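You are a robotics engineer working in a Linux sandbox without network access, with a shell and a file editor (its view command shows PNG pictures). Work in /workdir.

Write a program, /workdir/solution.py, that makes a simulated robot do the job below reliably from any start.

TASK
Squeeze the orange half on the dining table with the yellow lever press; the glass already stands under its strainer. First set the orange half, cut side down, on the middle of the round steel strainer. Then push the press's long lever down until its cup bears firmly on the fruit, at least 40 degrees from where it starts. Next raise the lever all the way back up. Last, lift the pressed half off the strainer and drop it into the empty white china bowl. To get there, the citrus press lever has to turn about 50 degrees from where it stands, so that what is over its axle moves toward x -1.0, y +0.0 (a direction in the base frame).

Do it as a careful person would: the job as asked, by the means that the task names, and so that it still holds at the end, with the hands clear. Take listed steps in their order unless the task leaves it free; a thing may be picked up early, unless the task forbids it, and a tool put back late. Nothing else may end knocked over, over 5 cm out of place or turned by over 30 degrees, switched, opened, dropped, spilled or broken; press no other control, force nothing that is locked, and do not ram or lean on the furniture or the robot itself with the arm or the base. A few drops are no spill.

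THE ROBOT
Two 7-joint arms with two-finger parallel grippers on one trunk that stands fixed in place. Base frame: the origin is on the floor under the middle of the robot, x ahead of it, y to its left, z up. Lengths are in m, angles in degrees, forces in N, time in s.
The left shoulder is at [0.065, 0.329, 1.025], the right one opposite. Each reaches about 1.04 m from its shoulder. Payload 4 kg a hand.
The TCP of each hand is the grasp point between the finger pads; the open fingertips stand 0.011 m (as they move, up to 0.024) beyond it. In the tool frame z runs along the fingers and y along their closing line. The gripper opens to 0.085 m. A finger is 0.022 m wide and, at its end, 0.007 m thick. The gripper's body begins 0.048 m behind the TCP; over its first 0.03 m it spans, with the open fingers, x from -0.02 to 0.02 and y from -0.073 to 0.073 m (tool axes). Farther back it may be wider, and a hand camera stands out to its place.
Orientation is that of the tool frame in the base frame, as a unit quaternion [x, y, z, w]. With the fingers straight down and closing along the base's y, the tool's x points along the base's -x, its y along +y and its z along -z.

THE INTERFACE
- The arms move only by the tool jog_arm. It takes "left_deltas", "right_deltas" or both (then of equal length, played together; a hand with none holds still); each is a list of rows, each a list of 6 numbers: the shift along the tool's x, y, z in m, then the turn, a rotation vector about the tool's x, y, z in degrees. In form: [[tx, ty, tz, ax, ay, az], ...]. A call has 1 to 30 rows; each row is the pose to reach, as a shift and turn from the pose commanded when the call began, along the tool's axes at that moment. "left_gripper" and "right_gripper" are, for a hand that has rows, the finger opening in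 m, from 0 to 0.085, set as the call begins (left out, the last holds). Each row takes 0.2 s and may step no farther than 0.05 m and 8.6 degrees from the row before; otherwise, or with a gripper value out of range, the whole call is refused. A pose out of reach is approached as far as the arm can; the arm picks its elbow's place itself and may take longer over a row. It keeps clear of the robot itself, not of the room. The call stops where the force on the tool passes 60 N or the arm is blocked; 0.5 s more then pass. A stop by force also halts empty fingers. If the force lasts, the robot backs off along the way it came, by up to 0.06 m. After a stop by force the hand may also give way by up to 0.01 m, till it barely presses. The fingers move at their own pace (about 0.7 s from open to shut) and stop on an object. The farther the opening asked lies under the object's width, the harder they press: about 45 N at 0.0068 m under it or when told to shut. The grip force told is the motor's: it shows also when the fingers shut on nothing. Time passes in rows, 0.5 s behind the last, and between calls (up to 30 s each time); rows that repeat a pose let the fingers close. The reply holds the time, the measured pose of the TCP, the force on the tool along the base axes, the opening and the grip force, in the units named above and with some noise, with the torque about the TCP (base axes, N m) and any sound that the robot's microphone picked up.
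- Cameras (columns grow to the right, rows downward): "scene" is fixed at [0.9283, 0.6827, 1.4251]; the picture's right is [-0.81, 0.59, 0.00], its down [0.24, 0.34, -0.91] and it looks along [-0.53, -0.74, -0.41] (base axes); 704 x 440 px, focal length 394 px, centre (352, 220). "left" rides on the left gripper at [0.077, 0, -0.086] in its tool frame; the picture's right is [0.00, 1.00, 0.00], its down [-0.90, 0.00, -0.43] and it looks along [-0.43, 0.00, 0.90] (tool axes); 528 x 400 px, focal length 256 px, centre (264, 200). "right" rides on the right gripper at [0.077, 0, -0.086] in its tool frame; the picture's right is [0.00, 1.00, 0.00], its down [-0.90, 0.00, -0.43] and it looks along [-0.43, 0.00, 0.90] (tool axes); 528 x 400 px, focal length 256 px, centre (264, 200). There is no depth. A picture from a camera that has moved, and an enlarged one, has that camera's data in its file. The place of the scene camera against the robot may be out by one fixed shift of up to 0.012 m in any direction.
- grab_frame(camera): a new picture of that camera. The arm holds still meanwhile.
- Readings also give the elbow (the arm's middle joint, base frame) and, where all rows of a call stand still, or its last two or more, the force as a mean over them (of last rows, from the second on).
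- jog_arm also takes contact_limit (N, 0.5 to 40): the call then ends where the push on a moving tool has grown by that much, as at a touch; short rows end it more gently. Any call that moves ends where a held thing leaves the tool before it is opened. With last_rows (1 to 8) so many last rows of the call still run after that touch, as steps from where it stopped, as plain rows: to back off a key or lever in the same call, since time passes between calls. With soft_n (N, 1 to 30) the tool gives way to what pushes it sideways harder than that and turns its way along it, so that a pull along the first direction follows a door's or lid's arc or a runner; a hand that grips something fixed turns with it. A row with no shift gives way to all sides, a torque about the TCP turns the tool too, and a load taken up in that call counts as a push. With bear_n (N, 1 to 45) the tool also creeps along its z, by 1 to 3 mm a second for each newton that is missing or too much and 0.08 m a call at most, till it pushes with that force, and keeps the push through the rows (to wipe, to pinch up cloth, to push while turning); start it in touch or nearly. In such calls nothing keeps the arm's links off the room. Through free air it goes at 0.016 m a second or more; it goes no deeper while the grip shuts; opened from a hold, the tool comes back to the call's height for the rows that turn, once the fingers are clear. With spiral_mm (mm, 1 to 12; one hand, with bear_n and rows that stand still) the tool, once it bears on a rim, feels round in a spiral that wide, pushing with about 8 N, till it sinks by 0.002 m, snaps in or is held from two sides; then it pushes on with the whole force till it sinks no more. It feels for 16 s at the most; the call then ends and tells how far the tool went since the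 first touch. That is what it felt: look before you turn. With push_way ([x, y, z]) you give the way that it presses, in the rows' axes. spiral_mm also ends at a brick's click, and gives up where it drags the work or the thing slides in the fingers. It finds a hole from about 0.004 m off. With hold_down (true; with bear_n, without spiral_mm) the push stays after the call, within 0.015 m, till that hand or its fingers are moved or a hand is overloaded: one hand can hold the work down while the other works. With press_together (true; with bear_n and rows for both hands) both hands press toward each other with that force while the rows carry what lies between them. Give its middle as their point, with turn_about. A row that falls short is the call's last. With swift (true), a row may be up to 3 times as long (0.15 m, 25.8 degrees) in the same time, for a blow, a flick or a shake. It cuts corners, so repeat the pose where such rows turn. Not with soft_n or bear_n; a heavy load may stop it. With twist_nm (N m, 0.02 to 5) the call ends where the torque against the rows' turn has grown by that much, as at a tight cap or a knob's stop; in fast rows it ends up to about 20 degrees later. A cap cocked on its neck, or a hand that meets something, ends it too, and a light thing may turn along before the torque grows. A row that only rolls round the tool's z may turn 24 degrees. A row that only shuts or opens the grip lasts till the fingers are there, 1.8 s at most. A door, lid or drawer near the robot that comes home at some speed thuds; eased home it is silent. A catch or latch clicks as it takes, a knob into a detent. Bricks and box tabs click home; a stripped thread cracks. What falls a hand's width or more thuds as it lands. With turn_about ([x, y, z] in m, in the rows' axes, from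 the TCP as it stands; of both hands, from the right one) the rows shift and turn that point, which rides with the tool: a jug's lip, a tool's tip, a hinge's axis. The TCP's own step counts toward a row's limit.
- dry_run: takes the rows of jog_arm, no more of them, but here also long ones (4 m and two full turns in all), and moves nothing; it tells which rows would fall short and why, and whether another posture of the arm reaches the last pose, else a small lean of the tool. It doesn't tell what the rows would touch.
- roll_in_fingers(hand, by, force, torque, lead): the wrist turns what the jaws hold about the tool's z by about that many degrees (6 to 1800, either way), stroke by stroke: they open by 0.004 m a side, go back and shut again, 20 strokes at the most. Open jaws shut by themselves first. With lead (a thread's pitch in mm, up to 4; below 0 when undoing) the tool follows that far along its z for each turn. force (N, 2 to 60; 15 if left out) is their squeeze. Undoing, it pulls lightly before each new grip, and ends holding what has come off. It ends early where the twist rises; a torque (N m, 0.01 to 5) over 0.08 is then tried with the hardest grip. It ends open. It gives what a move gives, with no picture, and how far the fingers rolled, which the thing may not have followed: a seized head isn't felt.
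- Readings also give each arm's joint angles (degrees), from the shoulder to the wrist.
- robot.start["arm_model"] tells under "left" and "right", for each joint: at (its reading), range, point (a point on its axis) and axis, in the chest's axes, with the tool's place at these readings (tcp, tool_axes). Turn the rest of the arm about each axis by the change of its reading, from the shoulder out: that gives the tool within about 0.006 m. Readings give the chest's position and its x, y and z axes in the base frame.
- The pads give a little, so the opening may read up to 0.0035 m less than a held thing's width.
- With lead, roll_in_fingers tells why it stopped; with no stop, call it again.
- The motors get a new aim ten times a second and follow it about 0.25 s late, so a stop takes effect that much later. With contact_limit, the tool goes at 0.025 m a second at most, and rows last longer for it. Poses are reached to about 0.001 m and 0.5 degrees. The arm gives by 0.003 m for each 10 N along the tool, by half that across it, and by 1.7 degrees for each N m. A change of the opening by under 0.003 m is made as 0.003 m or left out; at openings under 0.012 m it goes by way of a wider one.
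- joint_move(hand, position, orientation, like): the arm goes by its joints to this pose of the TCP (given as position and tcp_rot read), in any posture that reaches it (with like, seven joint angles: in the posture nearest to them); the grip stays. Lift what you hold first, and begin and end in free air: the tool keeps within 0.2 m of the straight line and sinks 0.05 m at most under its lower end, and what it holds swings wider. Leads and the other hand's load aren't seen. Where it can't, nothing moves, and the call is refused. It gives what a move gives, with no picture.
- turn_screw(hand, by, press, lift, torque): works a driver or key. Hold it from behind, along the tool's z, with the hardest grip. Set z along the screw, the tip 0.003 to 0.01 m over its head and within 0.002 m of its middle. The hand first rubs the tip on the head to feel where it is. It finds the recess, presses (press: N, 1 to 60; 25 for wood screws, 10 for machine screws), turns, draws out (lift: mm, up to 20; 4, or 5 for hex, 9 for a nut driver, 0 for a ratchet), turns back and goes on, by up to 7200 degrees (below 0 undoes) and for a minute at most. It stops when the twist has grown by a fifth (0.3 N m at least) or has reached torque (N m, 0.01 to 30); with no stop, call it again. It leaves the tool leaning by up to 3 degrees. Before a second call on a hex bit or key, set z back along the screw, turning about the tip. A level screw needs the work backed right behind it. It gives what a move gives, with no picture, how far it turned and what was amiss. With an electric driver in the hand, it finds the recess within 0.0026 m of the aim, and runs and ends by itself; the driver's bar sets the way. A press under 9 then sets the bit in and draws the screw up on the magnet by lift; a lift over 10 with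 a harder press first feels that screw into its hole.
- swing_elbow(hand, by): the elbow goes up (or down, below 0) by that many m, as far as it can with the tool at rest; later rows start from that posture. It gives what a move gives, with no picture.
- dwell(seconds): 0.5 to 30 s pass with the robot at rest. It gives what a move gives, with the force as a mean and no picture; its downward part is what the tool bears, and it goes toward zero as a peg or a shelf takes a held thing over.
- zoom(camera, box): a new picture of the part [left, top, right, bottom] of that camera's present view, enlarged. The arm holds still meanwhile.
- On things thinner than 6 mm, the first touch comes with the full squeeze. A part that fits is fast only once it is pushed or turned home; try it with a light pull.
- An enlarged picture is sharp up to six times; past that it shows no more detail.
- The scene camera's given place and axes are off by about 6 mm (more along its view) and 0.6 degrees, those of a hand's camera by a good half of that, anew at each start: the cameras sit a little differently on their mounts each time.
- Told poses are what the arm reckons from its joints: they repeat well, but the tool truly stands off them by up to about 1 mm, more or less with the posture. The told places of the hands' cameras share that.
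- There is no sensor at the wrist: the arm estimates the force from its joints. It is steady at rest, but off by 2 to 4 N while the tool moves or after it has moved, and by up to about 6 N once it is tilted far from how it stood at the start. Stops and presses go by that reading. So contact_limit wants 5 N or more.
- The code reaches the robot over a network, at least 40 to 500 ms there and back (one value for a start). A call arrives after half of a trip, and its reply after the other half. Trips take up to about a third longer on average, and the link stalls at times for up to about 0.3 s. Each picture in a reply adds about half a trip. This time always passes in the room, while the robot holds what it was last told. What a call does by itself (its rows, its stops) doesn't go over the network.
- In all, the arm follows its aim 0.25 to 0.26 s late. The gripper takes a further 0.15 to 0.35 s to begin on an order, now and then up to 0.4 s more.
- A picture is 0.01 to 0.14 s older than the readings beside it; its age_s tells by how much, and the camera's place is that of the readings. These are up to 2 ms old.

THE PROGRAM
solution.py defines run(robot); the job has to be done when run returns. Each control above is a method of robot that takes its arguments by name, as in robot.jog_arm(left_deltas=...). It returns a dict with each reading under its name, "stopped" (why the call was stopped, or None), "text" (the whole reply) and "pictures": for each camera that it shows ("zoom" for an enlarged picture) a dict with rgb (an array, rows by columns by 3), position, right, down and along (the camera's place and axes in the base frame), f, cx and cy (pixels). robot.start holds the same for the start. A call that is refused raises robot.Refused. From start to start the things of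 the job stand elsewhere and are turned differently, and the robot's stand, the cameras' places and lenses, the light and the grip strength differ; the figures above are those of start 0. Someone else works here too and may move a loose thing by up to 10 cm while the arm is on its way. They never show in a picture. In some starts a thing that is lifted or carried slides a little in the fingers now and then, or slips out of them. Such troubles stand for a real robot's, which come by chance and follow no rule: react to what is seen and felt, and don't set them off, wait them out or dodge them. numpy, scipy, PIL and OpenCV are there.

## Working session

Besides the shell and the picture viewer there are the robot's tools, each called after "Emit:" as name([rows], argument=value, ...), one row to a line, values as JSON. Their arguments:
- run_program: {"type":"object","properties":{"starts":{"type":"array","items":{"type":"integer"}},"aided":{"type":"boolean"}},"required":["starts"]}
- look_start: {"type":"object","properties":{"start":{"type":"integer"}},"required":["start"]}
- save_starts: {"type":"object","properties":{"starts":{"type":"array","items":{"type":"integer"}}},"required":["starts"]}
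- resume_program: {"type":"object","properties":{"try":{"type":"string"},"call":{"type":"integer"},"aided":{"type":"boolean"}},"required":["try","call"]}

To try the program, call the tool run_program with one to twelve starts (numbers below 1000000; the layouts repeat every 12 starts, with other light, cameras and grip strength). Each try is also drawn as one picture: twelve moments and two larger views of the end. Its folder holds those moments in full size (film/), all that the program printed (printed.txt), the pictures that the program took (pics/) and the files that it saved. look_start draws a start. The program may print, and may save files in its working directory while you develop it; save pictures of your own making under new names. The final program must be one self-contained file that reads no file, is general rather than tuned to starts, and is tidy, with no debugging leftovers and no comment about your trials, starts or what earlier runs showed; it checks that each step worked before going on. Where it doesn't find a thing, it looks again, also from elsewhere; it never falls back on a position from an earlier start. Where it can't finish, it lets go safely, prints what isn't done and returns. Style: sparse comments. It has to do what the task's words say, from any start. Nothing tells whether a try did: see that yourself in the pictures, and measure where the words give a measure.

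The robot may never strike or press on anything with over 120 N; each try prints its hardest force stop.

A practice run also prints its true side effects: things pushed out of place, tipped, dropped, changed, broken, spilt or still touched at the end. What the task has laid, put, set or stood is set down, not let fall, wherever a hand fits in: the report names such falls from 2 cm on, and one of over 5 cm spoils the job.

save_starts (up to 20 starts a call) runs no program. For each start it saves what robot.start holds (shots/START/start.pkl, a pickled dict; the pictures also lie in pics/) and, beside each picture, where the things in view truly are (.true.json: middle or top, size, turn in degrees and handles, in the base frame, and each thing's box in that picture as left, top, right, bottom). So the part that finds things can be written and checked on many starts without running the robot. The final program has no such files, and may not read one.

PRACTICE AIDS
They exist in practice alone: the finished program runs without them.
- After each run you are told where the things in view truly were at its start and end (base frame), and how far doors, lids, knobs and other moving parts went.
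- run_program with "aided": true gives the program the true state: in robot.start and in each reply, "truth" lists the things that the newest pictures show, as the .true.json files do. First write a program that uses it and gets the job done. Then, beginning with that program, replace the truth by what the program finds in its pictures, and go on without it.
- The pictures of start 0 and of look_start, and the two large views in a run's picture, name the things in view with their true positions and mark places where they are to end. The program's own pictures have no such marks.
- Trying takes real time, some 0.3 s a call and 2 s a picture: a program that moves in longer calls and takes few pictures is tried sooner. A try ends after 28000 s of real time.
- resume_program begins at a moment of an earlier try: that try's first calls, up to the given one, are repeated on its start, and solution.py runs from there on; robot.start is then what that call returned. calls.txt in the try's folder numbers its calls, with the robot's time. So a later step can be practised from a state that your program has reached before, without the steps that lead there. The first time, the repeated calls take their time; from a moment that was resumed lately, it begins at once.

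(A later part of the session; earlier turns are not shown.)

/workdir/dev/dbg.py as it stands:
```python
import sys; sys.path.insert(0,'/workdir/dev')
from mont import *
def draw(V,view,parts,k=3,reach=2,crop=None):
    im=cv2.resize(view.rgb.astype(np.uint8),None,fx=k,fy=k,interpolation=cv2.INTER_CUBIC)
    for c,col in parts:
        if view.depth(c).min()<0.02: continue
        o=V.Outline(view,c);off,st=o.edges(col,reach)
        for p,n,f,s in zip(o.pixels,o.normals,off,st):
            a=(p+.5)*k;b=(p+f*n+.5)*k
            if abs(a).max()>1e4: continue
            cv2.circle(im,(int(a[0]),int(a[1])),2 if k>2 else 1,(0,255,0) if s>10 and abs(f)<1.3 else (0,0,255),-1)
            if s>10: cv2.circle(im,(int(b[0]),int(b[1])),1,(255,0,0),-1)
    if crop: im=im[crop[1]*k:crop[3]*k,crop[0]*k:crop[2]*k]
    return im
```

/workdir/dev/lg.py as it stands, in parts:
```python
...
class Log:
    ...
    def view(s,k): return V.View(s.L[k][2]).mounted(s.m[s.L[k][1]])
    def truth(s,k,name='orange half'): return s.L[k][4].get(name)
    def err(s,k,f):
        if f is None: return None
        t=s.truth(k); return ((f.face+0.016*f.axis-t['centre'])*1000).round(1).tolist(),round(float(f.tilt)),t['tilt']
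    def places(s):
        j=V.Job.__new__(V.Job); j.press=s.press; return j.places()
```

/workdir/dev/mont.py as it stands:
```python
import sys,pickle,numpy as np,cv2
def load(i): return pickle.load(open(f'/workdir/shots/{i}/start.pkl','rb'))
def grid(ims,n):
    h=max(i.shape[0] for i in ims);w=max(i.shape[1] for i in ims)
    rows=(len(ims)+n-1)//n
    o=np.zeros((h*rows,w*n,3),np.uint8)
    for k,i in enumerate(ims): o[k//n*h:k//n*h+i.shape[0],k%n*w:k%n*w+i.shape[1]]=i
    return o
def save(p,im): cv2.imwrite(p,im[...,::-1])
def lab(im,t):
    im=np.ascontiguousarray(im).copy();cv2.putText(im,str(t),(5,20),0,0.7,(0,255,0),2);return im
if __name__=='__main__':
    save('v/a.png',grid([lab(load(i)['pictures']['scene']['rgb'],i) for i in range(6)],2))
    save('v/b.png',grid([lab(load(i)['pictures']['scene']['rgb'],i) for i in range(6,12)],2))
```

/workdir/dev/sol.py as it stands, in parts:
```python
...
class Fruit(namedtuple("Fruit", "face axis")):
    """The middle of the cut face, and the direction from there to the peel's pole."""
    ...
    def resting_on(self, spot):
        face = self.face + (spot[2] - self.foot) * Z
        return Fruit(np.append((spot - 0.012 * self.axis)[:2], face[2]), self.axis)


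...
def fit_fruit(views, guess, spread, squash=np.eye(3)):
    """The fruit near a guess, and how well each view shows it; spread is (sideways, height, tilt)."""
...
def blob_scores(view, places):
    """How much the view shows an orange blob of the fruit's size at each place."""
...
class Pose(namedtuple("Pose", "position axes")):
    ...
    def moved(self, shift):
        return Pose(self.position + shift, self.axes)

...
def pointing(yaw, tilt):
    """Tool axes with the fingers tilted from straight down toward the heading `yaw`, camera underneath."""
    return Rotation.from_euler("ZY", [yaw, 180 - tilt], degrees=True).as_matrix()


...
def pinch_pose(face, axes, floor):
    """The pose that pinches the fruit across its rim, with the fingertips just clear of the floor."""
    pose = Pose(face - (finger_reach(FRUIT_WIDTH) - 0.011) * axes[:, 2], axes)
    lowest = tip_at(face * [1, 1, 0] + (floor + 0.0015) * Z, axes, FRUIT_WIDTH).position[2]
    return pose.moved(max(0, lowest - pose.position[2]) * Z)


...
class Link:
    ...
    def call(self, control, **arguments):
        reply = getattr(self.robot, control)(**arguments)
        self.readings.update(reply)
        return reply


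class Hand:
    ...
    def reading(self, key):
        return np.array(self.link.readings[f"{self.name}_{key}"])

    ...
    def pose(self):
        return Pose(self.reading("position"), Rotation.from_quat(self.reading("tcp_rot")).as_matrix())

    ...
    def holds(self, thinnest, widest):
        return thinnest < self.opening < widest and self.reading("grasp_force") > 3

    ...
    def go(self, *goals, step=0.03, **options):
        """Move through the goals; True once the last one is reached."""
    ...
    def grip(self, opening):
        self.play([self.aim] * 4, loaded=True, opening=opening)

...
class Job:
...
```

```bash
cd /workdir; cat dev/s2_job.py
```

```text
# ---------------------------------------------------------------- hands

OPEN, ASTRIDE, PINCH = 0.085, 0.081, 0.045  # finger openings
FRUIT_WIDTH = 0.063  # in the fingers
ELBOW_OUT = [-85, 47, -140, 113, 48, 82, 138]  # joint angles that leave room for the whole job
GRASP_TILT = 45
LEVER_GIVE = np.radians(0.11)  # how far the arm lags on the lever for each newton


class Trouble(Exception):
    """The job can't go on."""


class Pose(namedtuple("Pose", "position axes")):
    def place(self, points):
        return self.position + np.asarray(points) @ self.axes.T

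    def moved(self, shift):
        return Pose(self.position + shift, self.axes)

    def backed(self, distance):
        return self.moved(-distance * self.axes[:, 2])

    def row(self, goal):
        """Shift and turn to the goal, along this pose's axes."""
        rotvec = Rotation.from_matrix(self.axes.T @ goal.axes).as_rotvec(degrees=True)
        return np.concatenate([(goal.position - self.position) @ self.axes, rotvec])

    def gap(self, goal):
        """Distance and angle to the goal."""
        return np.linalg.norm(self.row(goal).reshape(2, 3), axis=1)

    def path(self, goals, step=0.03):
        poses, here = [], self
        for goal in goals:
            row, count = here.row(goal), max(1, int(np.ceil(max(here.gap(goal) / [step, 7]))))
            poses += [Pose(here.place(part[:3]), here.axes @ turn(np.radians(part[3:])))
                      for part in np.linspace(0, row, count + 1)[1:]]
            here = goal
        return poses


def pointing(yaw, tilt):
    """Tool axes with the fingers tilted from straight down toward the heading `yaw`, camera underneath."""
    return Rotation.from_euler("ZY", [yaw, 180 - tilt], degrees=True).as_matrix()


def finger_reach(opening):
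    """How far the fingertips stand beyond the TCP; they advance as they close."""
    return np.sqrt(0.0571 ** 2 - (opening / 2 - 0.0049) ** 2) - 0.032


def tip_at(point, axes, opening):
    """The pose that puts the pads' corners on the camera's side at the point."""
    return Pose(point - axes @ [0.011, 0, finger_reach(opening)], axes)


def pinch_pose(face, axes, floor):
    """The pose that pinches the fruit across its rim, with the fingertips just clear of the floor."""
    pose = Pose(face - (finger_reach(FRUIT_WIDTH) - 0.011) * axes[:, 2], axes)
    lowest = tip_at(face * [1, 1, 0] + (floor + 0.0015) * Z, axes, FRUIT_WIDTH).position[2]
    return pose.moved(max(0, lowest - pose.position[2]) * Z)


def clearance(poses, opening, obstacles, laden=False):
    """Least distance from the hand, taken as a set of balls, to the obstacles' points."""
    balls = [(0, 0, z, 0.047) for z in np.arange(-0.1, -0.32, -0.05)] + [(0, 0, 0.01, FRUIT_RADIUS)] * bool(laden)
    for side in (-1, 1):
        balls += [(x, side * (opening / 2 + 0.0035), finger_reach(opening) - 0.005, 0.006) for x in (-0.006, 0.006)]
        balls += [(0, side * (opening / 2 + 0.004), -0.004, 0.011), (0, side * (opening / 2 + 0.008), -0.024, 0.015),
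                  (0, side * 0.052, -0.06, 0.022), (0.077, side * 0.022, -0.086, 0.016)]
    balls = np.array(balls)
    return (obstacles.query([pose.place(balls[:, :3]) for pose in poses])[0] - balls[:, 3]).min()


class Link:
    """The robot with its latest readings."""

    def __init__(self, robot):
        self.robot, self.readings = robot, dict(robot.start)

    def call(self, control, **arguments):
        reply = getattr(self.robot, control)(**arguments)
        self.readings.update(reply)
        return reply


class Hand:
    def __init__(self, link, name):
        self.link, self.name = link, name
        self.shoulder = np.array(link.readings["chest position"]) + [0.065, 0.329 if name == "left" else -0.329, 0]
        self.mount = np.zeros(6)
        self.aim = self.pose

    def reading(self, key):
        return np.array(self.link.readings[f"{self.name}_{key}"])

    @property
    def pose(self):
        return Pose(self.reading("position"), Rotation.from_quat(self.reading("tcp_rot")).as_matrix())

    @property
    def opening(self):
        return float(self.reading("gripper_width"))

    def holds(self, thinnest, widest):
        return thinnest < self.opening < widest and self.reading("grasp_force") > 3

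    def look(self):
        return View(self.link.call("grab_frame", camera=self.name)["pictures"][self.name]).mounted(self.mount)

    def rows(self, poses):
        return {f"{self.name}_deltas": [self.aim.row(pose).tolist() for pose in poses]}

    def play(self, poses, loaded=False, opening=None, **options):
        """Run through the poses; False if stopped. Under load the commanded pose stays ahead of the measured one."""
        if opening is not None:
            options[f"{self.name}_gripper"] = opening
        for start in range(0, len(poses), 30):
            part = poses[start:start + 30]
            stopped = self.link.call("jog_arm", **self.rows(part), **options)["stopped"]
            lag = 0.004 + 0.0007 * np.linalg.norm(self.reading("force"))
            followed = loaded and not stopped and self.pose.gap(part[-1])[0] < lag
            self.aim = part[-1] if followed else self.pose
            if stopped or self.pose.gap(part[-1])[0] > lag + 0.015:
                return False
        return True

    def go(self, *goals, step=0.03, **options):
        """Move through the goals; True once the last one is reached."""
        for _ in range(3):
            if not self.play(self.aim.path(goals, step) + [goals[-1]], **options):
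                return False
            distance, angle = self.pose.gap(goals[-1])
            if distance < 0.002 and angle < 1.5:
                return True
            goals = goals[-1:]
        return distance < 0.005 and angle < 3

    def feel(self, goal, force=7):
        """Move slowly toward the goal, stopping at a touch; returns the distance that is left."""
        self.play(self.aim.path([goal], 0.004), contact_limit=force)
        return self.pose.gap(goal)[0]

    def grip(self, opening):
        self.play([self.aim] * 4, loaded=True, opening=opening)

    def reaches(self, *goals):
        return "fall short" not in self.link.robot.dry_run(**self.rows(goals))["text"]

    def go_elbow_out(self, goal):
        self.link.call("joint_move", hand=self.name, position=goal.position.tolist(),
                       orientation=Rotation.from_matrix(goal.axes).as_quat().tolist(), like=ELBOW_OUT)
        self.aim = self.pose


# ---------------------------------------------------------------- the job

STEPS = ("set the orange half on the strainer", "push the lever down", "raise the lever",
         "put the pressed half into the bowl")


class Job:
    def __init__(self, robot):
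        self.link = Link(robot)
        self.hands = [Hand(self.link, name) for name in ("left", "right")]
        self.carrier, self.worker = self.hands
        self.side = 1  # the carrier's side of the press
        self.press = self.bowl = self.fruit = self.lever_top = None
        self.held_axis = None  # the carried fruit's axis in the tool's frame
        self.failed_grasps = []
        self.steps_done = 0

    def do(self):
        self.survey()
        for _ in range(2):
            self.load()
            self.squeeze()
            self.search()
            if self.centred(0.015):
                return self.unload()
            self.steps_done = 0
        raise Trouble("the orange half was not under the cup")

    # Looking

    def calibrate(self, hand):
        view = View(self.link.robot.start["pictures"][hand.name])
        for tilt in (15, 30, 45):
            strips = finger_strips(hand.pose)
            mount = fit_mount(view, strips)
            if mount is not None:
                hand.mount = mount
                return view, strips
            hand.grip(OPEN)
            hand.go(Pose(hand.pose.position, pointing(0, tilt)))
            view = hand.look()
        return view, {}

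    def survey(self):
        """Find the press, fruit and bowl, and refine both cameras' mounts on the press."""
        fingers = [self.calibrate(hand) for hand in self.hands]
        homes = [hand.pose.position for hand in self.hands]
        for inward, yaw, tilt in ((0.05, 15, 30), (0.15, 0, 40), (0, -20, 25)):
            for hand, home, side in zip(self.hands, homes, (1, -1)):
                hand.go_elbow_out(Pose(home - side * inward * Y, pointing(-side * yaw, tilt)))
            views = [hand.look() for hand in self.hands]
            self.press = find_press(views)
            if self.press:
                break
        else:
            raise Trouble("the press was not found")

        self.fruit = find_fruit(views, self.places())
        for view in views[::-1]:
            self.note_bowl(view)
        landmark = self.fruit.face if self.fruit else self.bowl
        if landmark is not None and self.press.local(landmark)[1] < 0:
            self.side, (self.worker, self.carrier) = -1, self.hands

        self.travel(self.worker, self.watch_pose())
        shots = [*zip(self.hands, views), (self.worker, self.worker.look())]

        def scene(p):
            mounts, parts = dict(zip(self.hands, p[5:].reshape(2, 6))), Press(p[:5]).parts()
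            return ([(view.mounted(mounts[hand]), strips) for hand, (view, strips) in zip(self.hands, fingers)]
                    + [(view.mounted(mounts[hand]), parts) for hand, view in shots])

        guess = np.concatenate([self.press.pose] + [hand.mount for hand in self.hands])
        p, seen = fit(scene, guess, [0.01, 0.01, 0.01, 0.05, 0.05] + [0.004] * 12, (6, 4, 3, 3))
        if seen["base"] > 0.5:
            self.press = Press(p[:5])
            for hand, mount in zip(self.hands, p[5:].reshape(2, 6)):
                hand.mount = mount
        self.lever_top = self.press.elevation

    def note_bowl(self, view):
        bowl = find_bowl(view, self.press.table)
        if bowl is not None:
            self.bowl = bowl
        return bowl is not None

    def measure_press(self):
        """Measure the press and its lever afresh with both cameras; returns their views."""
        views = [self.carrier.look(), self.worker.look()]
        for _ in range(3):
            fits = []
            for elevation in [self.press.elevation, *np.radians(np.arange(0, 61, 5))]:
                guess = Press([*self.press.pose[:4], elevation])
                press, seen = fit_press(views, guess, [0.01, 0.01, 0.002, 0.05, 0.05], (10, 6, 4, 3))
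                fits.append((seen["rod"] + seen["handle"] + seen["cup"], seen["base"], press))
                if fits[0][0] > 1.2 and fits[0][1] > 0.5:
                    break
            _, base_seen, press = max(fits, key=lambda f: f[0] + f[1])
            if base_seen > 0.45:
                self.press = press
                return views
            self.travel(self.carrier, self.lookouts()[0])
            self.press = find_press([self.carrier.look(), self.worker.look()]) or self.press
            self.travel(self.worker, self.watch_pose())
            self.travel(self.carrier, self.front_pose())
            views = [self.carrier.look(), self.worker.look()]
        raise Trouble("the press can't be made out")

    def places(self):
        """Where the fruit could rest: on the table, the base plate or the strainer."""
        spots = grid(np.arange(0.3, 1.05, 0.007), np.arange(-0.7, 0.7, 0.007), 0).reshape(-1, 3)
        spots[:, 2] = self.press.floor(spots)
        beside_glass = np.linalg.norm((spots - self.press.origin)[:, :2], axis=1) > 0.06
        return np.vstack([spots[beside_glass], patch(self.press.strainer, 0.028, 0.004).reshape(-1, 3)])

    def search(self):
        """Find the fruit from where the hands are, or else from one lookout after another."""
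        watched, views = self.worker.look(), []
        for pose in [None, *self.lookouts()]:
            if pose and not self.travel(self.carrier, pose):
                continue
            views = [self.carrier.look(), *views[:1]]
            self.note_bowl(views[0])
            self.fruit = find_fruit([*views, watched], self.places())
            if self.fruit:
                return
        raise Trouble("the orange half was not found")

    def on_strainer(self):
        return self.fruit.face[2] > self.press.strainer[2] - 0.04

    def centred(self, within):
        offset = np.linalg.norm(self.press.local(self.fruit.face)[:2])
        return self.on_strainer() and self.fruit.tilt < 20 and offset < within

    def in_bowl(self):
        return self.bowl is not None and np.linalg.norm((self.fruit.face - self.bowl)[:2]) < BOWL_RADIUS - 0.03

    # Poses and routes

    def heading(self, yaw=0):
        return np.degrees(self.press.yaw) + self.side * yaw

    def by_press(self, x, y, z):
        return self.press.place([x, self.side * y, z])

    def lookouts(self):
        return [Pose(self.by_press(x, y, z), pointing(self.heading(yaw), tilt)) for x, y, z, yaw, tilt in (
            (-0.26, 0.18, 0.32, -10, 25), (-0.26, 0.02, 0.30, -10, 20), (-0.24, 0.40, 0.32, 0, 25),
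            (-0.05, 0.25, 0.34, -25, 15))]

    def front_pose(self):
        pose = pinch_pose(self.press.strainer, pointing(self.heading(), GRASP_TILT), self.press.strainer[2])
        return pose.backed(0.08).moved(-0.06 * self.press.axes[:, 0])

    def watch_pose(self):
        """The worker waits beside the press, with all of it in its camera's view."""
        z = self.press.axes @ unit(np.array([0.4, self.side, -0.1]))
        x = self.side * unit(np.cross(Z, z))
        return Pose(self.by_press(-0.12, -0.24, 0.24), np.column_stack([x, np.cross(z, x), z]))

    def handle_pose(self, elevation):
        along, up = (self.press.axes @ v for v in Press.lever_axes(elevation))
        y, z = self.side * up, unit(self.side * self.press.axes[:, 1] - 0.27 * along)
        return Pose(self.press.place(PIVOT) + HANDLE_GRIP * along, np.column_stack([np.cross(y, z), y, z]))

    def obstacles(self, above=-np.inf, *more):
        points = [self.press.surface(), *more]
        if self.bowl is not None:
            points.append(lathe(self.bowl, Z, [(0, 0.06), (0.05, 0.085), (BOWL_HEIGHT + 0.004, 0.101)], 4))
        points = np.vstack(points)
        return cKDTree(points[points[:, 2] > above])

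    def travel(self, hand, goal):
        """Go to the goal, straight if that is clear, else over or in front of what is in the way."""
        here, obstacles, laden = hand.aim, self.obstacles(), hand is self.carrier and self.carrying()

        def room(poses):
            return clearance(poses, hand.opening, obstacles, laden)

        def to_front(pose):
            return pose.moved(min(0, -0.15 - self.press.local(pose.position)[0]) * self.press.axes[:, 0])

        high = max(here.position[2], goal.position[2], self.press.table + 0.16)
        lifted = [pose.moved((high - pose.position[2]) * Z) for pose in (here, goal)]
        fronts = [to_front(pose) for pose in lifted]
        routes = [[goal], [*lifted, goal], [lifted[0], *fronts, lifted[1], goal], [*fronts, goal],
                  [here.backed(0.08), *fronts, goal], [here.backed(0.08), *fronts, goal.backed(0.06), goal]]
        enough = min(0.025, room([here, goal]) - 0.002)
        route = max(routes, key=lambda r: min(enough, room(here.path(r, 0.015))))
        if room(here.path(route, 0.015)) < min(0.003, room([here]) - 0.002):
            return False
        return hand.go(*route, step=0.025 if laden else 0.03)

    # Handling the fruit

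    def carrying(self):
        return self.carrier.holds(0.05, 0.078)

    def grasp_way(self, axes):
        """A pose to look from, and the grasp on the lying fruit."""
        levels = self.press.table + np.array([0, BASE_TOP, STRAINER_TOP])
        grasp = pinch_pose(self.fruit.face, axes, levels[abs(levels - self.fruit.foot).argmin()])
        return grasp.backed(0.06) if self.on_strainer() else grasp.moved(0.05 * Z), grasp

    def choose_grasp(self):
        """The best heading and tilt for a grasp that is clear of other things and in reach."""
        obstacles, options = self.obstacles(self.fruit.foot + 0.004), []
        for option in product(range(-90, 76, 15), (GRASP_TILT, 25, 5)):
            yaw, tilt = option
            axes = pointing(self.heading(yaw), tilt)
            near, grasp = self.grasp_way(axes)
            room = clearance(near.path([grasp], 0.015), ASTRIDE, obstacles)
            _, slant, along = self.fruit.axis @ axes
            cost = (abs(yaw) / 300 + (GRASP_TILT - tilt) / 80 + 1.5 * abs(slant) + self.failed_grasps.count(option)
                    + (0.004 / max(room + 0.002, 0.001)) ** 2 + along * (self.fruit.tilt > 90))
            if room > -0.002:
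                options.append((cost, option, near, grasp))
        for _, option, near, grasp in sorted(options):
            if self.carrier.reaches(near, grasp, grasp.moved(0.03 * unit(self.carrier.shoulder - grasp.position))):
                return option
        raise Trouble("the orange half is out of reach")

    def pick(self):
        """Take the fruit up; False where it has moved or isn't caught."""
        hand = self.carrier
        yaw, tilt = option = self.choose_grasp()
        axes = pointing(self.heading(yaw), tilt)
        self.failed_grasps.append(option)
        if not self.travel(hand, self.grasp_way(axes)[0]):
            return False
        views = [hand.look(), self.worker.look()] if self.on_strainer() else [hand.look()]
        fruit, seen = fit_fruit(views, self.fruit, FLAT if self.fruit.tilt < 8 else (0.004, 0.002, 0.05))
        if seen[0] < 0.45 or np.linalg.norm(fruit.face - self.fruit.face) > 0.015:
            self.failed_grasps.pop()
            return False
        self.fruit, self.held_axis = fruit, fruit.axis @ axes
        near, grasp = self.grasp_way(axes)
        hand.go(Pose(0.6 * near.position + 0.4 * grasp.position, axes), opening=ASTRIDE)
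        if hand.feel(grasp) < 0.008:
            hand.grip(PINCH)
        if not self.carrying():
            hand.grip(ASTRIDE)
        hand.go(hand.aim.moved(0.006 * Z), near, step=0.012)
        if self.carrying():
            self.failed_grasps = []
        return self.carrying()

    def held_fruit(self, views):
        """Where the fruit sits in the carrier's fingers."""
        tool = self.carrier.pose
        guess = Fruit(tool.place([0.011, 0, finger_reach(FRUIT_WIDTH)]) - 0.0015 * Z, tool.axes @ self.held_axis)
        dent = max(0, 1 - (self.carrier.opening + 0.003) / (2 * FRUIT_RADIUS))
        fruit, seen = fit_fruit(views, guess, HELD, np.eye(3) - dent * np.outer(tool.axes[:, 1], tool.axes[:, 1]))
        return fruit if max(seen) > 0.4 else guess

    def lower(self, rest, depth):
        """Feel the held fruit down, to `depth` under where it should come to rest at most; True once it is there."""
        for force in (5, 7, 9):
            if self.carrier.feel(rest.moved(-depth * Z), force) < 1.5 * depth or not self.carrying():
                return True
        return self.carrier.pose.gap(rest)[0] < 0.025

    def set_on_strainer(self):
        hand = self.carrier
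        if not (self.travel(hand, self.front_pose()) and self.carrying()):
            return
        views = self.measure_press()
        for close in (False, True):
            fruit = self.held_fruit(views)
            rest = hand.pose.moved(self.press.strainer - fruit.face + (fruit.face[2] - fruit.foot) * Z)
            rest = Pose(rest.position, pointing(self.heading(), GRASP_TILT))
            if not (hand.go(rest.moved(0.008 * Z) if close else rest.backed(0.05), step=0.012) and self.carrying()):
                return
            if not close:
                views = [hand.look(), self.worker.look()]
        if self.lower(rest, 0.005):
            hand.grip(ASTRIDE)
        hand.go(hand.aim.moved(0.002 * Z), rest.backed(0.06), step=0.012)
        self.travel(hand, self.front_pose())

    def set_on_plate(self):
        """Set the held fruit on the front of the base plate, cut side down if the hand can turn that far.

        Otherwise it is left on its peel, leaning so that the next grasp can turn it over.
        """
        hand, spot = self.carrier, self.by_press(-0.09, 0, BASE_TOP)
        upright = [pointing(self.heading(), tilt) for tilt in range(0, GRASP_TILT + 1, 5)]
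        inverted = pointing(self.heading(180), -80)
        axes = max([*upright, inverted], key=lambda a: a[2] @ self.held_axis)
        if axes[2] @ self.held_axis < 0.47:
            axes = max(upright, key=lambda a: -(Z + 0.4 * self.press.axes[:, 0]) @ a @ self.held_axis)
        fruit = Fruit(spot, axes @ self.held_axis).resting_on(spot)
        rest = pinch_pose(fruit.face, axes, spot[2])
        over = Pose(self.by_press(-0.12, 0, 0.12), pointing(self.heading(), GRASP_TILT))
        if not self.travel(hand, over):
            return
        way = [over]
        if axes is inverted:
            rolls = [Pose(over.position, over.axes @ turn(angle * Z)) for angle in (1.6, -1.6)]
            way += [max(rolls, key=lambda roll: hand.reaches(roll, Pose(over.position, axes), rest))]
        way += [Pose(over.position, axes), rest.moved(0.012 * Z)]
        if self.carrying() and hand.go(*way, step=0.02) and self.lower(rest, 0.008):
            hand.grip(OPEN)
            hand.go(hand.aim.moved(0.003 * Z), rest.backed(0.04).moved(0.02 * Z), step=0.012)
            way.pop()
        if hand.aim.gap(over)[1] > 5:
            hand.go(*way[:-1][::-1] if hand.aim.gap(way[-1])[1] > 5 else way[::-1])
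        self.travel(hand, self.lookouts()[1])

    def find_bowl_again(self):
        """Look for the bowl around where it was last seen, then from the lookouts."""
        poses = self.lookouts()
        if self.bowl is not None:
            poses.insert(0, Pose(self.bowl - 0.11 * self.press.axes[:, 0] + 0.25 * Z, pointing(self.heading(), 35)))
        for pose in poses:
            self.travel(self.carrier, pose)
            if self.note_bowl(self.carrier.look()):
                return
        raise Trouble("the bowl was not found")

    def set_in_bowl(self):
        hand = self.carrier
        if self.on_strainer():
            self.travel(hand, self.front_pose())
        for _ in range(3):
            over = Pose(self.bowl + 0.16 * Z, pointing(self.heading(), 12))
            if not (self.carrying() and self.travel(hand, over) and self.carrying()):
                return
            bowl = find_bowl(hand.look(), self.press.table, least=0.55)
            if bowl is not None and np.linalg.norm(bowl - self.bowl) < 0.02:
                break
            self.find_bowl_again()
        else:
            return
        self.bowl = bowl
        if hand.go(Pose(bowl + 0.095 * Z, over.axes), step=0.02) and self.lower(Pose(bowl + 0.036 * Z, over.axes), 0.014):
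            hand.grip(OPEN)
        hand.go(Pose(bowl + 0.16 * Z, over.axes), step=0.02)
        self.travel(hand, Pose(bowl - 0.07 * self.press.axes[:, 0] + 0.28 * Z, pointing(self.heading(), 10)))

    def empty_hand(self):
        if self.carrying():
            self.set_on_plate()
        if self.carrying():
            raise Trouble("the orange half can't be set down")
        if self.carrier.opening < ASTRIDE - 0.003:
            self.carrier.grip(OPEN)

    def load(self):
        if not self.fruit:
            self.search()
        for _ in range(12):
            if self.centred(0.007):
                self.steps_done = 1
                return
            if self.pick() and pointing(0, GRASP_TILT)[2] @ self.held_axis > 0.99:
                self.set_on_strainer()
            self.empty_hand()
            self.search()
        raise Trouble("the orange half would not stay on the strainer's middle")

    def unload(self):
        for _ in range(12):
            if self.in_bowl():
                self.steps_done = 4
                return
            if self.bowl is None:
                self.find_bowl_again()
            if self.pick():
                self.set_in_bowl()
            self.empty_hand()
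            self.search()
        raise Trouble("the pressed half could not be brought to the bowl")

    # Working the lever

    def steady_press(self):
        """Bear down on the base plate's front, since a stiff lever would tip the press."""
        hand = self.carrier
        obstacles = self.obstacles(self.press.table + 0.03, self.press.place(np.vstack(self.press.lever(0, 12))))
        options = [tip_at(self.by_press(-0.125, y, BASE_TOP), pointing(self.heading(yaw), tilt), 0)
                   for y, yaw, tilt in ((0.045, -40, 32), (0.04, -25, 40), (0.025, -15, 45))]
        rest = max(options, key=lambda pose: min(0.02, clearance([pose, pose.backed(0.1)], 0, obstacles)))
        self.travel(hand, rest.backed(0.15))
        hand.grip(0)
        hand.go(rest.moved(0.012 * Z))
        hand.feel(rest.moved(-0.008 * Z))
        self.bear_down()

    def bear_down(self):
        hand = self.carrier
        for _ in range(4):
            missing = 28 - hand.reading("force")[2]
            if abs(missing) < 5:
                break
            hand.play(hand.aim.path([hand.aim.moved(-0.0003 * missing * Z)], 0.003), loaded=True)

    def lever_state(self, pose=None):
        """The lever's elevation by the worker's place, and how hard the lever pushes up on it."""
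        x, _, z = self.press.local((pose or self.worker.pose).position) - PIVOT
        elevation = np.arctan2(z, -x)
        return elevation, self.worker.reading("force") @ self.press.axes @ Press.lever_axes(elevation)[1]

    def swing(self, elevation):
        """Lead the handle along its arc; False if the grip on it is lost."""
        hand = self.worker
        for _ in range(4):
            start = self.lever_state(hand.aim)[0]
            arc = np.linspace(start, elevation, int(abs(elevation - start) / np.radians(1.8)) + 2)[1:]
            if hand.play(hand.aim.path([self.handle_pose(e) for e in arc]), loaded=True):
                break
            hand.grip(0)
            if not hand.holds(0.015, 0.04):
                return False
            self.carrier.aim = self.carrier.pose if self.carrier.reading("force")[2] < 10 else self.carrier.aim
            self.bear_down()
        return hand.holds(0.015, 0.04)

    def grip_handle(self):
        hand = self.worker
        self.travel(hand, self.handle_pose(self.press.elevation).backed(0.11))
        press, seen = fit_press([hand.look()], self.press, [0.003, 0.003, 0.001, 0.01, 0.02])
        if seen["handle"] > 0.3:
            self.press = press
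        grasp = self.handle_pose(self.press.elevation)
        hand.go(grasp.backed(0.05))
        hand.feel(grasp)
        hand.grip(0)
        return hand.holds(0.015, 0.04)

    def push_down(self):
        """Lower the lever till its cup bears firmly on the fruit, and hold it there."""
        if not self.swing(self.lever_top - np.radians(42)):
            return False
        friction = self.lever_state()[1]
        wanted = min(friction + 28, 46)
        for _ in range(20):
            elevation, force = self.lever_state()
            if force > wanted - 3:
                break
            if not self.swing(self.lever_state(self.worker.aim)[0] - LEVER_GIVE * (wanted - force)):
                return False
        self.link.call("dwell", seconds=2.5)
        elevation, force = self.lever_state()
        return self.lever_top - elevation > np.radians(45) and force > min(friction + 12, 38)

    def raise_lever(self):
        if not self.swing(self.lever_top - np.radians(8)):
            return
        friction = -self.lever_state()[1]
        for _ in range(8):
            elevation, force = self.lever_state()
            missing = self.lever_top + np.radians(0.6) - elevation
            if missing < np.radians(0.3) or -force > friction + 8:
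                break
            if not self.swing(self.lever_state(self.worker.aim)[0] + missing):
                return

    def release_press(self):
        worker, carrier = self.worker, self.carrier
        worker.play(worker.aim.path([worker.pose], 0.004), loaded=True)
        worker.grip(OPEN)
        worker.go(worker.pose.backed(0.11), step=0.02)
        carrier.go(carrier.pose.moved(0.012 * Z), step=0.005)
        carrier.go(carrier.pose.backed(0.14))
        carrier.grip(OPEN)
        self.travel(worker, self.watch_pose())
        self.travel(carrier, self.front_pose())

    def squeeze(self):
        for _ in range(5):
            self.measure_press()
            if self.steps_done == 2 and self.press.elevation > self.lever_top - np.radians(2):
                self.steps_done = 3
                return
            self.steady_press()
            if self.grip_handle():
                if self.steps_done == 1 and self.push_down():
                    self.steps_done = 2
                self.raise_lever()
            self.release_press()
        raise Trouble("the lever could not be worked")

    def let_go(self):
        """Set down what is carried and take both hands off the press."""
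        if self.press is None:
            return
        if self.carrying():
            self.set_on_plate()
        elif self.carrier.opening < 0.01 or self.worker.opening < 0.05:
            self.release_press()


def run(robot):
    job = Job(robot)
    try:
        job.do()
    except (Trouble, robot.Refused) as problem:
        with suppress(robot.Refused):
            job.let_go()
        print(f"Stopped: {problem}. Not done: {'; '.join(STEPS[job.steps_done:])}.")
```

```bash
cd /workdir; ls; ls runs 2>/dev/null | tail -30; cat dev/x1.py; cat dev/tr.sh dev/sum.sh; cat dev/lg.py
```

```text
dev
pics
runs
shots
solution.py
start0
v
009_start3
009_start9
010_start3
011_start1
012_start0
012_start10
012_start11
012_start13
012_start2
012_start3
012_start4
012_start5
012_start6
012_start7
012_start8
012_start9
013_start7
014_start11
014_start13
014_start2
014_start5
014_start7
014_start9
015_start20
015_start21
015_start22
015_start23
016_start22
017_start22
018_start7

def run(robot):
    np.set_printoptions(precision=4, suppress=True, linewidth=200)
    job = Job(robot); h = job.carrier; link = job.link
    def fruit():
        r = link.call('grab_frame', camera='left'); return np.array({t['name']: t for t in r['truth']}['orange half']['centre'])
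    for op, tilt, dx in ((0.059, 45, 0), (0.059, 45, 0.006), (0.059, 45, -0.006), (0.059, 35, 0), (0.057, 45, 0), (0.056, 45, 0), (0.06, 45, 0.008)):
        c = fruit(); g = pinch_pose(c - 0.016 * Z + dx * X, pointing(0, tilt), 0.96)
        h.go(g.moved(0.004 * Z)); h.go(g); h.grip(op); a = (h.opening, float(h.reading('grasp_force')))
        ok = h.go(h.aim.moved(0.014 * Z), step=0.006); link.call('dwell', seconds=2); d = fruit()
        print(op, tilt, dx, a, '->', h.opening, h.reading('grasp_force'), 'rel', ((d - h.pose.position) * 1000).round(), 'Fz', h.reading('force')[2], c)
        h.go(g.moved(0.001 * Z + (0.68 - c[0]) * X * h.holds(0.05, 0.08))); h.grip(0.081)
# usage: tr.sh RUN pattern [width]
grep -E "$2" /workdir/runs/$1/trace.txt | sed 's/array//g; s/np.float64//g; s/  */ /g; s/ q \[[^]]*\]//' | cut -c1-${3:-170}
# compact story of a run
sh /workdir/dev/tr.sh $1 "SCRAMBLE|find_fruit|close_on|w 0.0[56].* pick|pick<.* w 0.0[56]|left the tool|force on the tool passed|dry" 400 | awk '/find_fruit/{sub(/ find_fruit /,"  see "); gsub(/[()]/,""); gsub(/.err.,/,"e"); print; next} /SCRAMBLE/{print; next} /dry/{d++; next} /left the tool/{print $1,$2,$4,"LOST"; next} {if ($4!=last || $1>n+2) print $1,$2,$4,$6,$7,$8,"w",$14; last=$4; n=$1}' | cut -c1-110
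import sys,pickle,re; sys.path.insert(0,'/workdir/dev')
from dbg import *
import sol as V
np.set_printoptions(precision=4,suppress=True,linewidth=200)
def pose(r,h): return V.Pose(np.array(r[h+'_position']),V.Rotation.from_quat(r[h+'_tcp_rot']).as_matrix())
class Log:
    def __init__(s,run):
        s.L=pickle.load(open(f'/workdir/runs/{run}/log.pkl','rb'))
        t=open(f'/workdir/runs/{run}/trace.txt').read()
        l=[x for x in t.split('\n') if x.strip().startswith('fit (')][0]
        a=re.findall(r'array\(\[([^\]]*)\]\)',l)
        m=np.array(a[-1].split(','),float)/1000
        s.m={'left':m[:6],'right':m[6:],'scene':np.zeros(6)}
        st=np.array(a[0].split(','),float); an=np.radians(np.array(a[1].split(','),float))
        s.press=V.Press([st[0],st[1],st[2]-0.17,an[0],an[1]])
    def view(s,k): return V.View(s.L[k][2]).mounted(s.m[s.L[k][1]])
    def truth(s,k,name='orange half'): return s.L[k][4].get(name)
    def err(s,k,f):
        if f is None: return None
        t=s.truth(k); return ((f.face+0.016*f.axis-t['centre'])*1000).round(1).tolist(),round(float(f.tilt)),t['tilt']
    def places(s):
        j=V.Job.__new__(V.Job); j.press=s.press; return j.places()
```

```bash
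cd /workdir; cat runs/018_start7/printed.txt; for r in runs/01[2-7]*; do echo $r $(grep -E "pick|grasp|close_on|pinch" $r/trace.txt | grep -E " w 0.0[56]" | awk '{for(i=1;i<=NF;i++) if($i=="w") printf "%s/%s ", $(i+1), $(i+2)}' | cut -c1-170); done
```

```text
0.059 45 0 (0.0629, 17.5) -> 0.058 0.0 rel [  8.  -2. -21.] Fz -0.6 [ 0.682 -0.12   0.975]
0.059 45 0.006 (0.0641, 19.9) -> 0.0632 17.7 rel [ -1.  -2. -11.] Fz -1.4 [ 0.684 -0.122  0.975]
0.059 45 -0.006 (0.0632, 18.0) -> 0.058 0.0 rel [ 13.  -0. -21.] Fz -1.6 [ 0.68  -0.124  0.975]
0.059 35 0 (0.0635, 19.0) -> 0.0632 17.5 rel [  5.  -1. -10.] Fz -0.4 [ 0.683 -0.126  0.975]
0.057 45 0 (0.0623, 22.7) -> 0.056 0.7 rel [  7.  -1. -21.] Fz -0.1 [ 0.683 -0.126  0.975]
0.056 45 0 (0.0615, 23.3) -> 0.0548 0.0 rel [  8.  -0. -22.] Fz -0.9 [ 0.687 -0.128  0.975]
0.06 45 0.008 (0.0609, 2.5) -> 0.06 0.1 rel [ -9.   1. -15.] Fz -2.7 [ 0.692 -0.13   0.975]
runs/012_start0 0.0651/27.3 0.0651/27.1 0.0651/25.7 0.0651/25.5 0.0651/26.1 0.0651/26.8 0.0651/27.2 0.0651/26.9 0.0649/28.8 0.0649/28.9 0.0649/28.6 0.0651/26.0 0.0651/25.6 0.0651/26.2 0.
runs/012_start10 0.0653/17.7 0.0653/17.8 0.0653/18.0 0.0653/17.3 0.0653/18.0 0.0653/17.2 0.0653/17.6 0.0653/17.8 0.0653/18.0 0.0653/18.5 0.0653/18.1 0.0653/17.8 0.0653/17.7 0.0653/18.2 0.
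runs/012_start11 0.0651/20.4 0.0592/0.1 0.0651/19.0 0.0651/18.7 0.0651/20.1 0.0651/20.1 0.0651/20.1 0.0651/20.1 0.0588/0.0 0.0588/0.0 0.0651/19.7 0.0651/19.6 0.0651/19.3 0.0651/19.7 0.065
runs/012_start13 0.0655/19.9 0.0595/0.0 0.0651/19.7 0.0651/19.5 0.0655/17.7 0.0588/0.0 0.0651/18.7 0.0651/18.6 0.0655/19.6 0.0588/0.1 0.0588/0.0 0.0655/19.7 0.0655/19.9 0.0655/19.4
runs/012_start2 0.0655/13.1 0.0647/21.6 0.0647/20.9 0.0655/13.5 0.0647/20.7 0.0647/21.1 0.0647/21.6 0.0663/15.3 0.0655/22.1 0.0655/21.9 0.0655/22.0
runs/012_start3 0.0644/25.2 0.0644/25.6 0.0641/27.4 0.0641/26.7 0.0641/26.8 0.0619/15.7 0.0605/25.6 0.0605/26.0 0.0596/23.6 0.0635/23.8 0.0635/24.2 0.0635/23.9 0.0641/28.9 0.0635/28.4 0.
runs/012_start4 0.0657/15.9 0.0653/24.5 0.0653/24.6 0.0657/15.9 0.0647/24.5 0.0647/24.4 0.0647/23.9 0.0653/15.9 0.0647/24.3 0.0647/24.1 0.0647/24.5 0.0657/15.6 0.0647/24.7 0.0647/25.0 0.
runs/012_start5 0.0659/18.1 0.0659/17.7
runs/012_start6 0.0653/18.5 0.0653/17.9 0.0653/18.6 0.0653/18.7 0.0653/17.6 0.0647/17.7 0.0647/17.4 0.0647/17.1 0.0653/17.8 0.0647/18.1 0.0647/18.3 0.0647/17.9 0.0647/18.3 0.0647/18.3 0.
runs/012_start7 0.0644/22.7 0.0644/22.7 0.0644/22.8 0.0577/0.1 0.0577/0.1 0.0641/19.4 0.0583/0.0 0.0583/0.1 0.0641/22.8 0.0577/0.0 0.0577/0.1 0.0641/23.5 0.0577/0.0 0.0577/0.1 0.0632/18.
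runs/012_start8 0.0653/18.4 0.0645/16.0 0.0653/18.3 0.0648/17.1 0.0648/17.2 0.0653/18.0 0.0653/18.1 0.0653/17.2 0.0653/18.3 0.0648/17.4 0.0648/17.3 0.0653/18.4 0.0648/17.2 0.0648/17.2 0.
runs/012_start9 0.0653/22.1 0.0653/22.0 0.0653/21.7 0.0653/21.8 0.0653/21.5 0.0653/21.4 0.0653/21.2 0.0653/21.5 0.0653/21.5 0.0653/21.7 0.0653/21.6 0.0656/22.1 0.0656/21.7 0.0656/21.9
runs/013_start7
runs/014_start11 0.0644/34.5 0.064/34.8 0.0637/35.0 0.0637/34.7 0.0637/35.1
runs/014_start13 0.0648/34.1 0.0648/34.0 0.0655/33.4 0.0655/34.2 0.0655/34.2 0.0655/33.7 0.0655/33.5
runs/014_start2 0.0647/24.0 0.0647/24.6 0.0655/23.8 0.0655/24.2 0.0655/23.5
runs/014_start5 0.0659/19.6 0.0659/19.6 0.0664/19.2 0.0664/19.9 0.0664/19.8
runs/014_start7 0.0612/41.3 0.0609/41.7 0.0615/42.0 0.0615/42.3 0.0615/41.8
runs/014_start9 0.0653/24.1 0.0653/23.8 0.0656/23.5 0.0656/23.4 0.0656/24.1 0.0656/23.8
runs/015_start20 0.0644/29.7 0.0644/30.3
runs/015_start21 0.0653/22.1 0.0653/21.9
runs/015_start22 0.0609/38.6 0.0601/39.1
runs/015_start23 0.0645/34.5 0.064/34.9
runs/016_start22
runs/017_start22 0.0605/39.5 0.0596/39.0 0.0601/38.8 0.0601/38.6grep: runs/013_start7/trace.txt: No such file or directory
grep: runs/016_start22/trace.txt: No such file or directory
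```

```bash
cd /workdir; ls runs/018_start7; head -5 runs/018_start7/calls.txt; wc -l runs/018_start7/calls.txt; grep -n -i "resum" runs/018_start7/* 2>/dev/null | head; sh dev/tr.sh 014_start7 "pick|close_on|grasp" 150 | tail -12; sed -n 70,90p runs/018_start7/calls.txt | cut -c1-150
```

```text
calls.txt
film
film.png
pics
printed.txt
solution.py
1 2.1 s jog_arm
2 4.3 s jog_arm
3 4.8 s grab_frame
4 5.5 s grab_frame
5 10.4 s jog_arm
169 runs/018_start7/calls.txt
14 41.3 l close_on_fruit<pick_from_table 4 [0.4966, 0.1047, 0.8133] F [-2.7, 0.5, 0.4] w 0.0612 41.3 
15 43.4 l pick_from_table<pick 6 [0.4969, 0.1042, 0.8632] F [-2.3, 0.0, -2.1] w 0.0609 41.7 
71 150.3 l travel<pick_from_strainer 2 [0.5579, -0.1199, 1.0388] F [-2.0, 0.1, -0.4] w 0.0853 0.0 
72 152.3 l pick_from_strainer<pick 4 [0.5579, -0.1199, 1.0387] F [-2.0, 0.0, -0.4] w 0.0803 0.2 
73 154.0 l pick_from_strainer<pick 4 [0.6346, -0.1186, 1.0218] F [-2.5, -0.4, 0.0] w 0.0803 0.0 
74 pic 23 left pick_from_strainer<pick
75 pic 24 right pick_from_strainer<pick
76 156.7 l pick_from_strainer<pick 2 [0.6516, -0.1193, 1.0049] F [-2.6, -0.5, 0.1] w 0.0803 0.1 
77 159.7 l pick_from_strainer<pick 10 [0.6779, -0.1195, 0.9786] F [-2.0, -0.7, -0.1] w 0.0803 0.1 
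78 161.8 l close_on_fruit<pick_from_strainer 4 [0.6774, -0.1198, 0.9811] F [-2.5, -0.6, 2.2] w 0.0615 42.0 
79 164.4 l pick_from_strainer<pick 8 [0.6342, -0.12, 1.0223] F [-2.4, -0.8, -0.4] w 0.0615 42.3 
80 166.1 l pick_from_strainer<pick 4 [0.5586, -0.1191, 1.039] F [-1.4, -0.5, -1.4] w 0.0615 41.8 
70 133.3 s grab_frame
71 134.1 s grab_frame
72 134.8 s grab_frame
73 136.6 s jog_arm
74 138.7 s jog_arm
75 140.7 s jog_arm
76 141.1 s grab_frame
77 141.7 s grab_frame
78 143.5 s jog_arm
79 146.3 s jog_arm
80 146.7 s grab_frame
81 148.3 s jog_arm
82 149.8 s jog_arm
83 152.0 s jog_arm
84 153.6 s jog_arm
85 156.5 s dwell
86 157.0 s grab_frame
87 158.6 s jog_arm
88 159.9 s jog_arm
89 161.8 s jog_arm
90 165.0 s jog_arm
```

```bash
cd /workdir; cat > dev/x1.py <<'E'

def run(robot):
    np.set_printoptions(precision=4, suppress=True, linewidth=200)
    job = Job(robot); h = job.carrier; link = job.link
    def fruit():
        r = link.call('grab_frame', camera='left'); return np.array({t['name']: t for t in r['truth']}['orange half']['centre'])
    def home():
        c = fruit()
        return np.array([0.68 - c[0], -0.12 - c[1], 0])
    for op, tilt, dx in ((0.056, 45, 0), (0.056, 45, 0.004), (0.056, 45, 0.007), (0.056, 38, 0), (0.056, 38, 0.004), (0.053, 45, 0), (0.053, 45, 0.004), (0.059, 45, 0.004), (0.059, 38, 0.004), (0.056, 45, 0)):
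        c = fruit(); g = pinch_pose(c - 0.016 * Z + dx * X, pointing(0, tilt), 0.96)
        h.go(g.moved(0.004 * Z)); h.go(g)
        h.grip(0.059)
        if op < 0.059: h.grip(op)
        a = (h.opening, float(h.reading('grasp_force')))
        ok = h.go(h.aim.moved(0.014 * Z), step=0.006); link.call('dwell', seconds=2); d = fruit()
        print(op, tilt, dx, a, '->', h.opening, h.reading('grasp_force'), 'rel', ((d - h.pose.position) * 1000).round(), c)
        if h.holds(0.05, 0.08):
            h.go(g.moved(0.001 * Z + home())); h.grip(0.081)
        else:
            h.grip(0.081); c = fruit(); g = pinch_pose(c - 0.016 * Z, pointing(0, 45), 0.96); h.go(g); h.grip(0.045); h.go(g.moved(0.004 * Z)); h.go(g.moved(0.001 * Z + home())); h.grip(0.081)
E
cat dev/sol.py dev/x1.py > solution.py
```

```text
(no output)
```

Emit:
resume_program(try="012_start7", call=79, aided=true)

```text
start 7: the program ran to its end; ended at 356 s after 132 calls; force stops 0; side effects: none; picture: runs/019_start7/film.png
truly, at the start (base frame, m): orange half middle [0.502, 0.104, 0.806], turned -121.0 degrees; citrus press strainer top [0.68, -0.12, 0.96], turned -90.0 degrees; citrus press lever middle [0.691, -0.12, 1.131], turned to 0.5 degrees (shut 0.0, open 60.0); china bowl middle [0.669, 0.184, 0.829], turned -178.0 degrees; china lid middle [0.65, 0.41, 0.84], turned -180.0 degrees
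truly, at the end (base frame, m): orange half middle [0.681, -0.12, 0.975], turned -121.0 degrees; citrus press strainer top [0.68, -0.12, 0.96], turned -90.0 degrees; citrus press lever middle [0.691, -0.12, 1.132], turned to 0.1 degrees (shut 0.0, open 60.0); china bowl middle [0.669, 0.184, 0.829], turned -178.0 degrees; juice glass middle [0.68, -0.12, 0.858], turned 180.0 degrees; citrus press middle [0.66, -0.12, 0.908], turned -90.0 degrees; peach middle [0.962, 0.118, 0.918], turned 85.0 degrees; peach middle [1.013, 0.059, 0.915], turned -40.0 degrees; peach middle [1.014, 0.105, 0.968], turned -85.0 degrees; peach middle [0.987, 0.188, 0.917], turned 72.0 degrees; peach middle [1.036, 0.128, 0.901], turned -49.0 degrees; terracotta bowl middle [1.035, 0.13, 0.902], turned -168.0 degrees
truly, parts that move: citrus press lever turns from 0 (shut) to 60 (open) degrees: 0.5 at the start, 0 to 0.5 on the way, 0.1 at the end
0.056 45 0 (0.0623, 24.3) -> 0.0548 0.5 rel [  7.  -0. -21.] [ 0.682 -0.12   0.975]
0.056 45 0.004 (0.0621, 24.1) -> 0.0621 23.2 rel [ 3. -2. -8.] [ 0.681 -0.12   0.975]
0.056 45 0.007 (0.0612, 23.5) -> 0.0609 22.1 rel [-0. -1. -9.] [ 0.68  -0.12   0.975]
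0.056 38 0 (0.0603, 19.2) -> 0.06 17.4 rel [  6.  -1. -10.] [ 0.679 -0.121  0.975]
0.056 38 0.004 (0.0615, 21.0) -> 0.0612 20.6 rel [ 2. -1. -9.] [ 0.683 -0.118  0.975]
0.053 45 0 (0.0603, 33.2) -> 0.06 33.0 rel [ 6. -1. -9.] [ 0.68  -0.119  0.975]
0.053 45 0.004 (0.0609, 33.4) -> 0.0609 33.4 rel [ 4. -1. -9.] [ 0.679 -0.12   0.975]
0.059 45 0.004 (0.0623, 13.9) -> 0.0583 0.0 rel [  3.  -0. -22.] [ 0.68  -0.122  0.975]
0.059 38 0.004 (0.0623, 11.3) -> 0.0612 6.6 rel [  1.  -1. -12.] [ 0.68  -0.12   0.975]
0.056 45 0 (0.0612, 23.8) -> 0.0612 23.1 rel [ 7. -1. -8.] [ 0.679 -0.123  0.975]
```

```bash
cd /workdir; sh dev/tr.sh 017_start22 "." 130 | tail -28; cat dev/showlog.py; cat dev/t5.py
```

```text
81 pic 23 left set_in_bowl<wrapped
 find_bowl (([0.693, 0.151, 0.79 ]), [0.697, 0.152, 0.829]) 0.06s
82 144.7 l set_in_bowl<wrapped 5 [0.6933, 0.1517, 0.8844] F [1.6, 0.6, -0.5] w 0.0601 38.8 
83 149.2 l lower<set_in_bowl 19 [0.6936, 0.1501, 0.8192] F [1.6, -0.4, 0.6] w 0.0588 38.5 stopped in row 19 (left hand): the force
84 151.2 l set_in_bowl<wrapped 4 [0.6933, 0.1511, 0.8191] F [1.2, -1.0, -0.5] w 0.0823 0.0 
85 153.4 l set_in_bowl<wrapped 8 [0.6928, 0.1516, 0.9503] F [1.6, -0.3, -0.7] w 0.0848 0.2 
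86 155.3 l travel<set_in_bowl 6 [0.6236, 0.1507, 1.0699] F [0.1, -0.1, 0.8] w 0.0848 0.0 
87 pic 24 right search<unload
88 pic 25 left search<unload
 find_bowl (([0.696, 0.154, 0.79 ]), [0.696, 0.153, 0.829]) 0.07s
 find_fruit None 0.81s
89 159.0 l travel<search 9 [0.4193, 0.1087, 1.11] F [2.2, -0.2, 1.0] w 0.0848 0.0 
90 pic 26 left search<unload
 find_bowl (([0.696, 0.154, 0.79 ]), [0.696, 0.153, 0.829]) 0.07s
 find_fruit None 1.15s
91 162.4 l travel<search 7 [0.4195, -0.0509, 1.09] F [2.5, 0.9, -0.1] w 0.0848 0.1 
92 pic 27 left search<unload
 find_bowl (None, [0.696, 0.153, 0.829]) 0.06s
 find_fruit None 1.13s
93 167.2 l travel<search 14 [0.4374, 0.3304, 1.1086] F [2.0, -0.3, 0.4] w 0.0848 0.1 
94 168.2 l travel<search 2 [0.4396, 0.3285, 1.1102] F [1.9, 1.1, 1.2] w 0.0848 0.1 
95 pic 28 left search<unload
 find_bowl (([0.696, 0.154, 0.79 ]), [0.696, 0.153, 0.829]) 0.06s
 find_fruit None 1.12s
96 172.3 l travel<search 10 [0.6282, 0.1791, 1.1296] F [2.0, 0.9, 1.3] w 0.0848 0.1 
97 pic 29 left search<unload
 find_bowl (([0.696, 0.154, 0.79 ]), [0.696, 0.153, 0.829]) 0.07s
 find_fruit None 1.14s
import sys,pickle
from mont import *
L=pickle.load(open(sys.argv[1]+'/log.pkl','rb'))
idx=[int(a) for a in sys.argv[3:]] or range(len(L))
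for k in idx: print(k,L[k][0],L[k][1],L[k][2]['rgb'].shape,L[k][2]['f'],L[k][2]['cx'],L[k][2]['cy'])
save('/workdir/v/a.png',grid([lab(L[k][2]['rgb'],k) for k in idx],int(sys.argv[2])))
from lg import *
import time
for r in ['012_start%d'%n for n in (0,2,3,4,6,7,8,9,10,11,13)]+['014_start13']:
    G=Log(r); c=0; out=[]
    t=time.time(); f=V.find_fruit([G.view(3),G.view(4)],G.places()); out.append((G.err(4,f),round(time.time()-t,1)))
    for k,e in enumerate(G.L):
        if e[0].startswith('search') and e[1]=='left' and G.truth(k)['centre'][2]>0.95 and c<1:
            c+=1; t=time.time(); f=V.find_fruit([G.view(k),G.view(k+1)],G.places()); out.append((G.err(k,f),round(time.time()-t,1)))
    k=len(G.L)-2; t=time.time(); f=V.find_fruit([G.view(k),G.view(k+1)],G.places()); out.append((G.err(k,f),round(time.time()-t,1)))
    print(r,*out)
G=Log('014_start13')
for ks in ((25,26),(27,25,26),(28,27,26),(29,28,26),(31,26),(32,26),(32,31,26)): print(ks,G.err(ks[0],V.find_fruit([G.view(k) for k in ks],G.places())))
G=Log('012_start13')
for ks in ((41,42),(43,41,42),(44,45)): print(ks,G.err(ks[0],V.find_fruit([G.view(k) for k in ks],G.places())))
G=Log('014_start9'); print(V.find_bowl(G.view(30),0.79,0.35))
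```

```bash
cd /workdir/dev; python showlog.py ../runs/017_start22 2 23 25 26 29; cat > t9.py <<'E'
from lg import *
G=Log('017_start22')
print(G.truth(25))
for k in (25,26,28,29):
    v=G.view(k); P=G.places(); s=V.blob_scores(v,P); spot=P[s.argmax()]
    f,seen=V.fit_fruit([v],V.Fruit(spot,V.Z).resting_on(spot),V.FLAT)
    print(k,s.max(),spot,G.err(k,f),seen,f.foot)
E
python t9.py
```

```text
23 set_in_bowl<wrapped left (400, 528, 3) 255.9 264.0 200.0
25 search<unload left (400, 528, 3) 255.9 264.0 200.0
26 search<unload left (400, 528, 3) 255.9 264.0 200.0
29 search<unload left (400, 528, 3) 255.9 264.0 200.0
{'name': 'orange half', 'centre': [0.687, 0.152, 0.81], 'size': [0.072, 0.072, 0.032], 'yaw': 14.0, 'tilt': 0, 'foot_top_z': [0.794, 0.826]}
25 54.75911 [0.692 0.154 0.789] ([1.5, 1.5, -5.2], 0, 0) [np.float64(0.23684210526315788)] 0.7888714698547321
26 34.771152 [ 0.72   -0.007   0.8095] ([44.4, -170.0, 15.7], 0, 0) [np.float64(0.17391304347826086)] 0.8096996045270654
28 32.77575 [ 0.72   -0.014   0.8095] ([44.3, -165.9, 15.5], 0, 0) [np.float64(0.2962962962962963)] 0.8094841133305031
29 54.669926 [0.692 0.154 0.789] ([3.2, 2.3, -5.1], 0, 0) [np.float64(0.25)] 0.7888823656775412
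```

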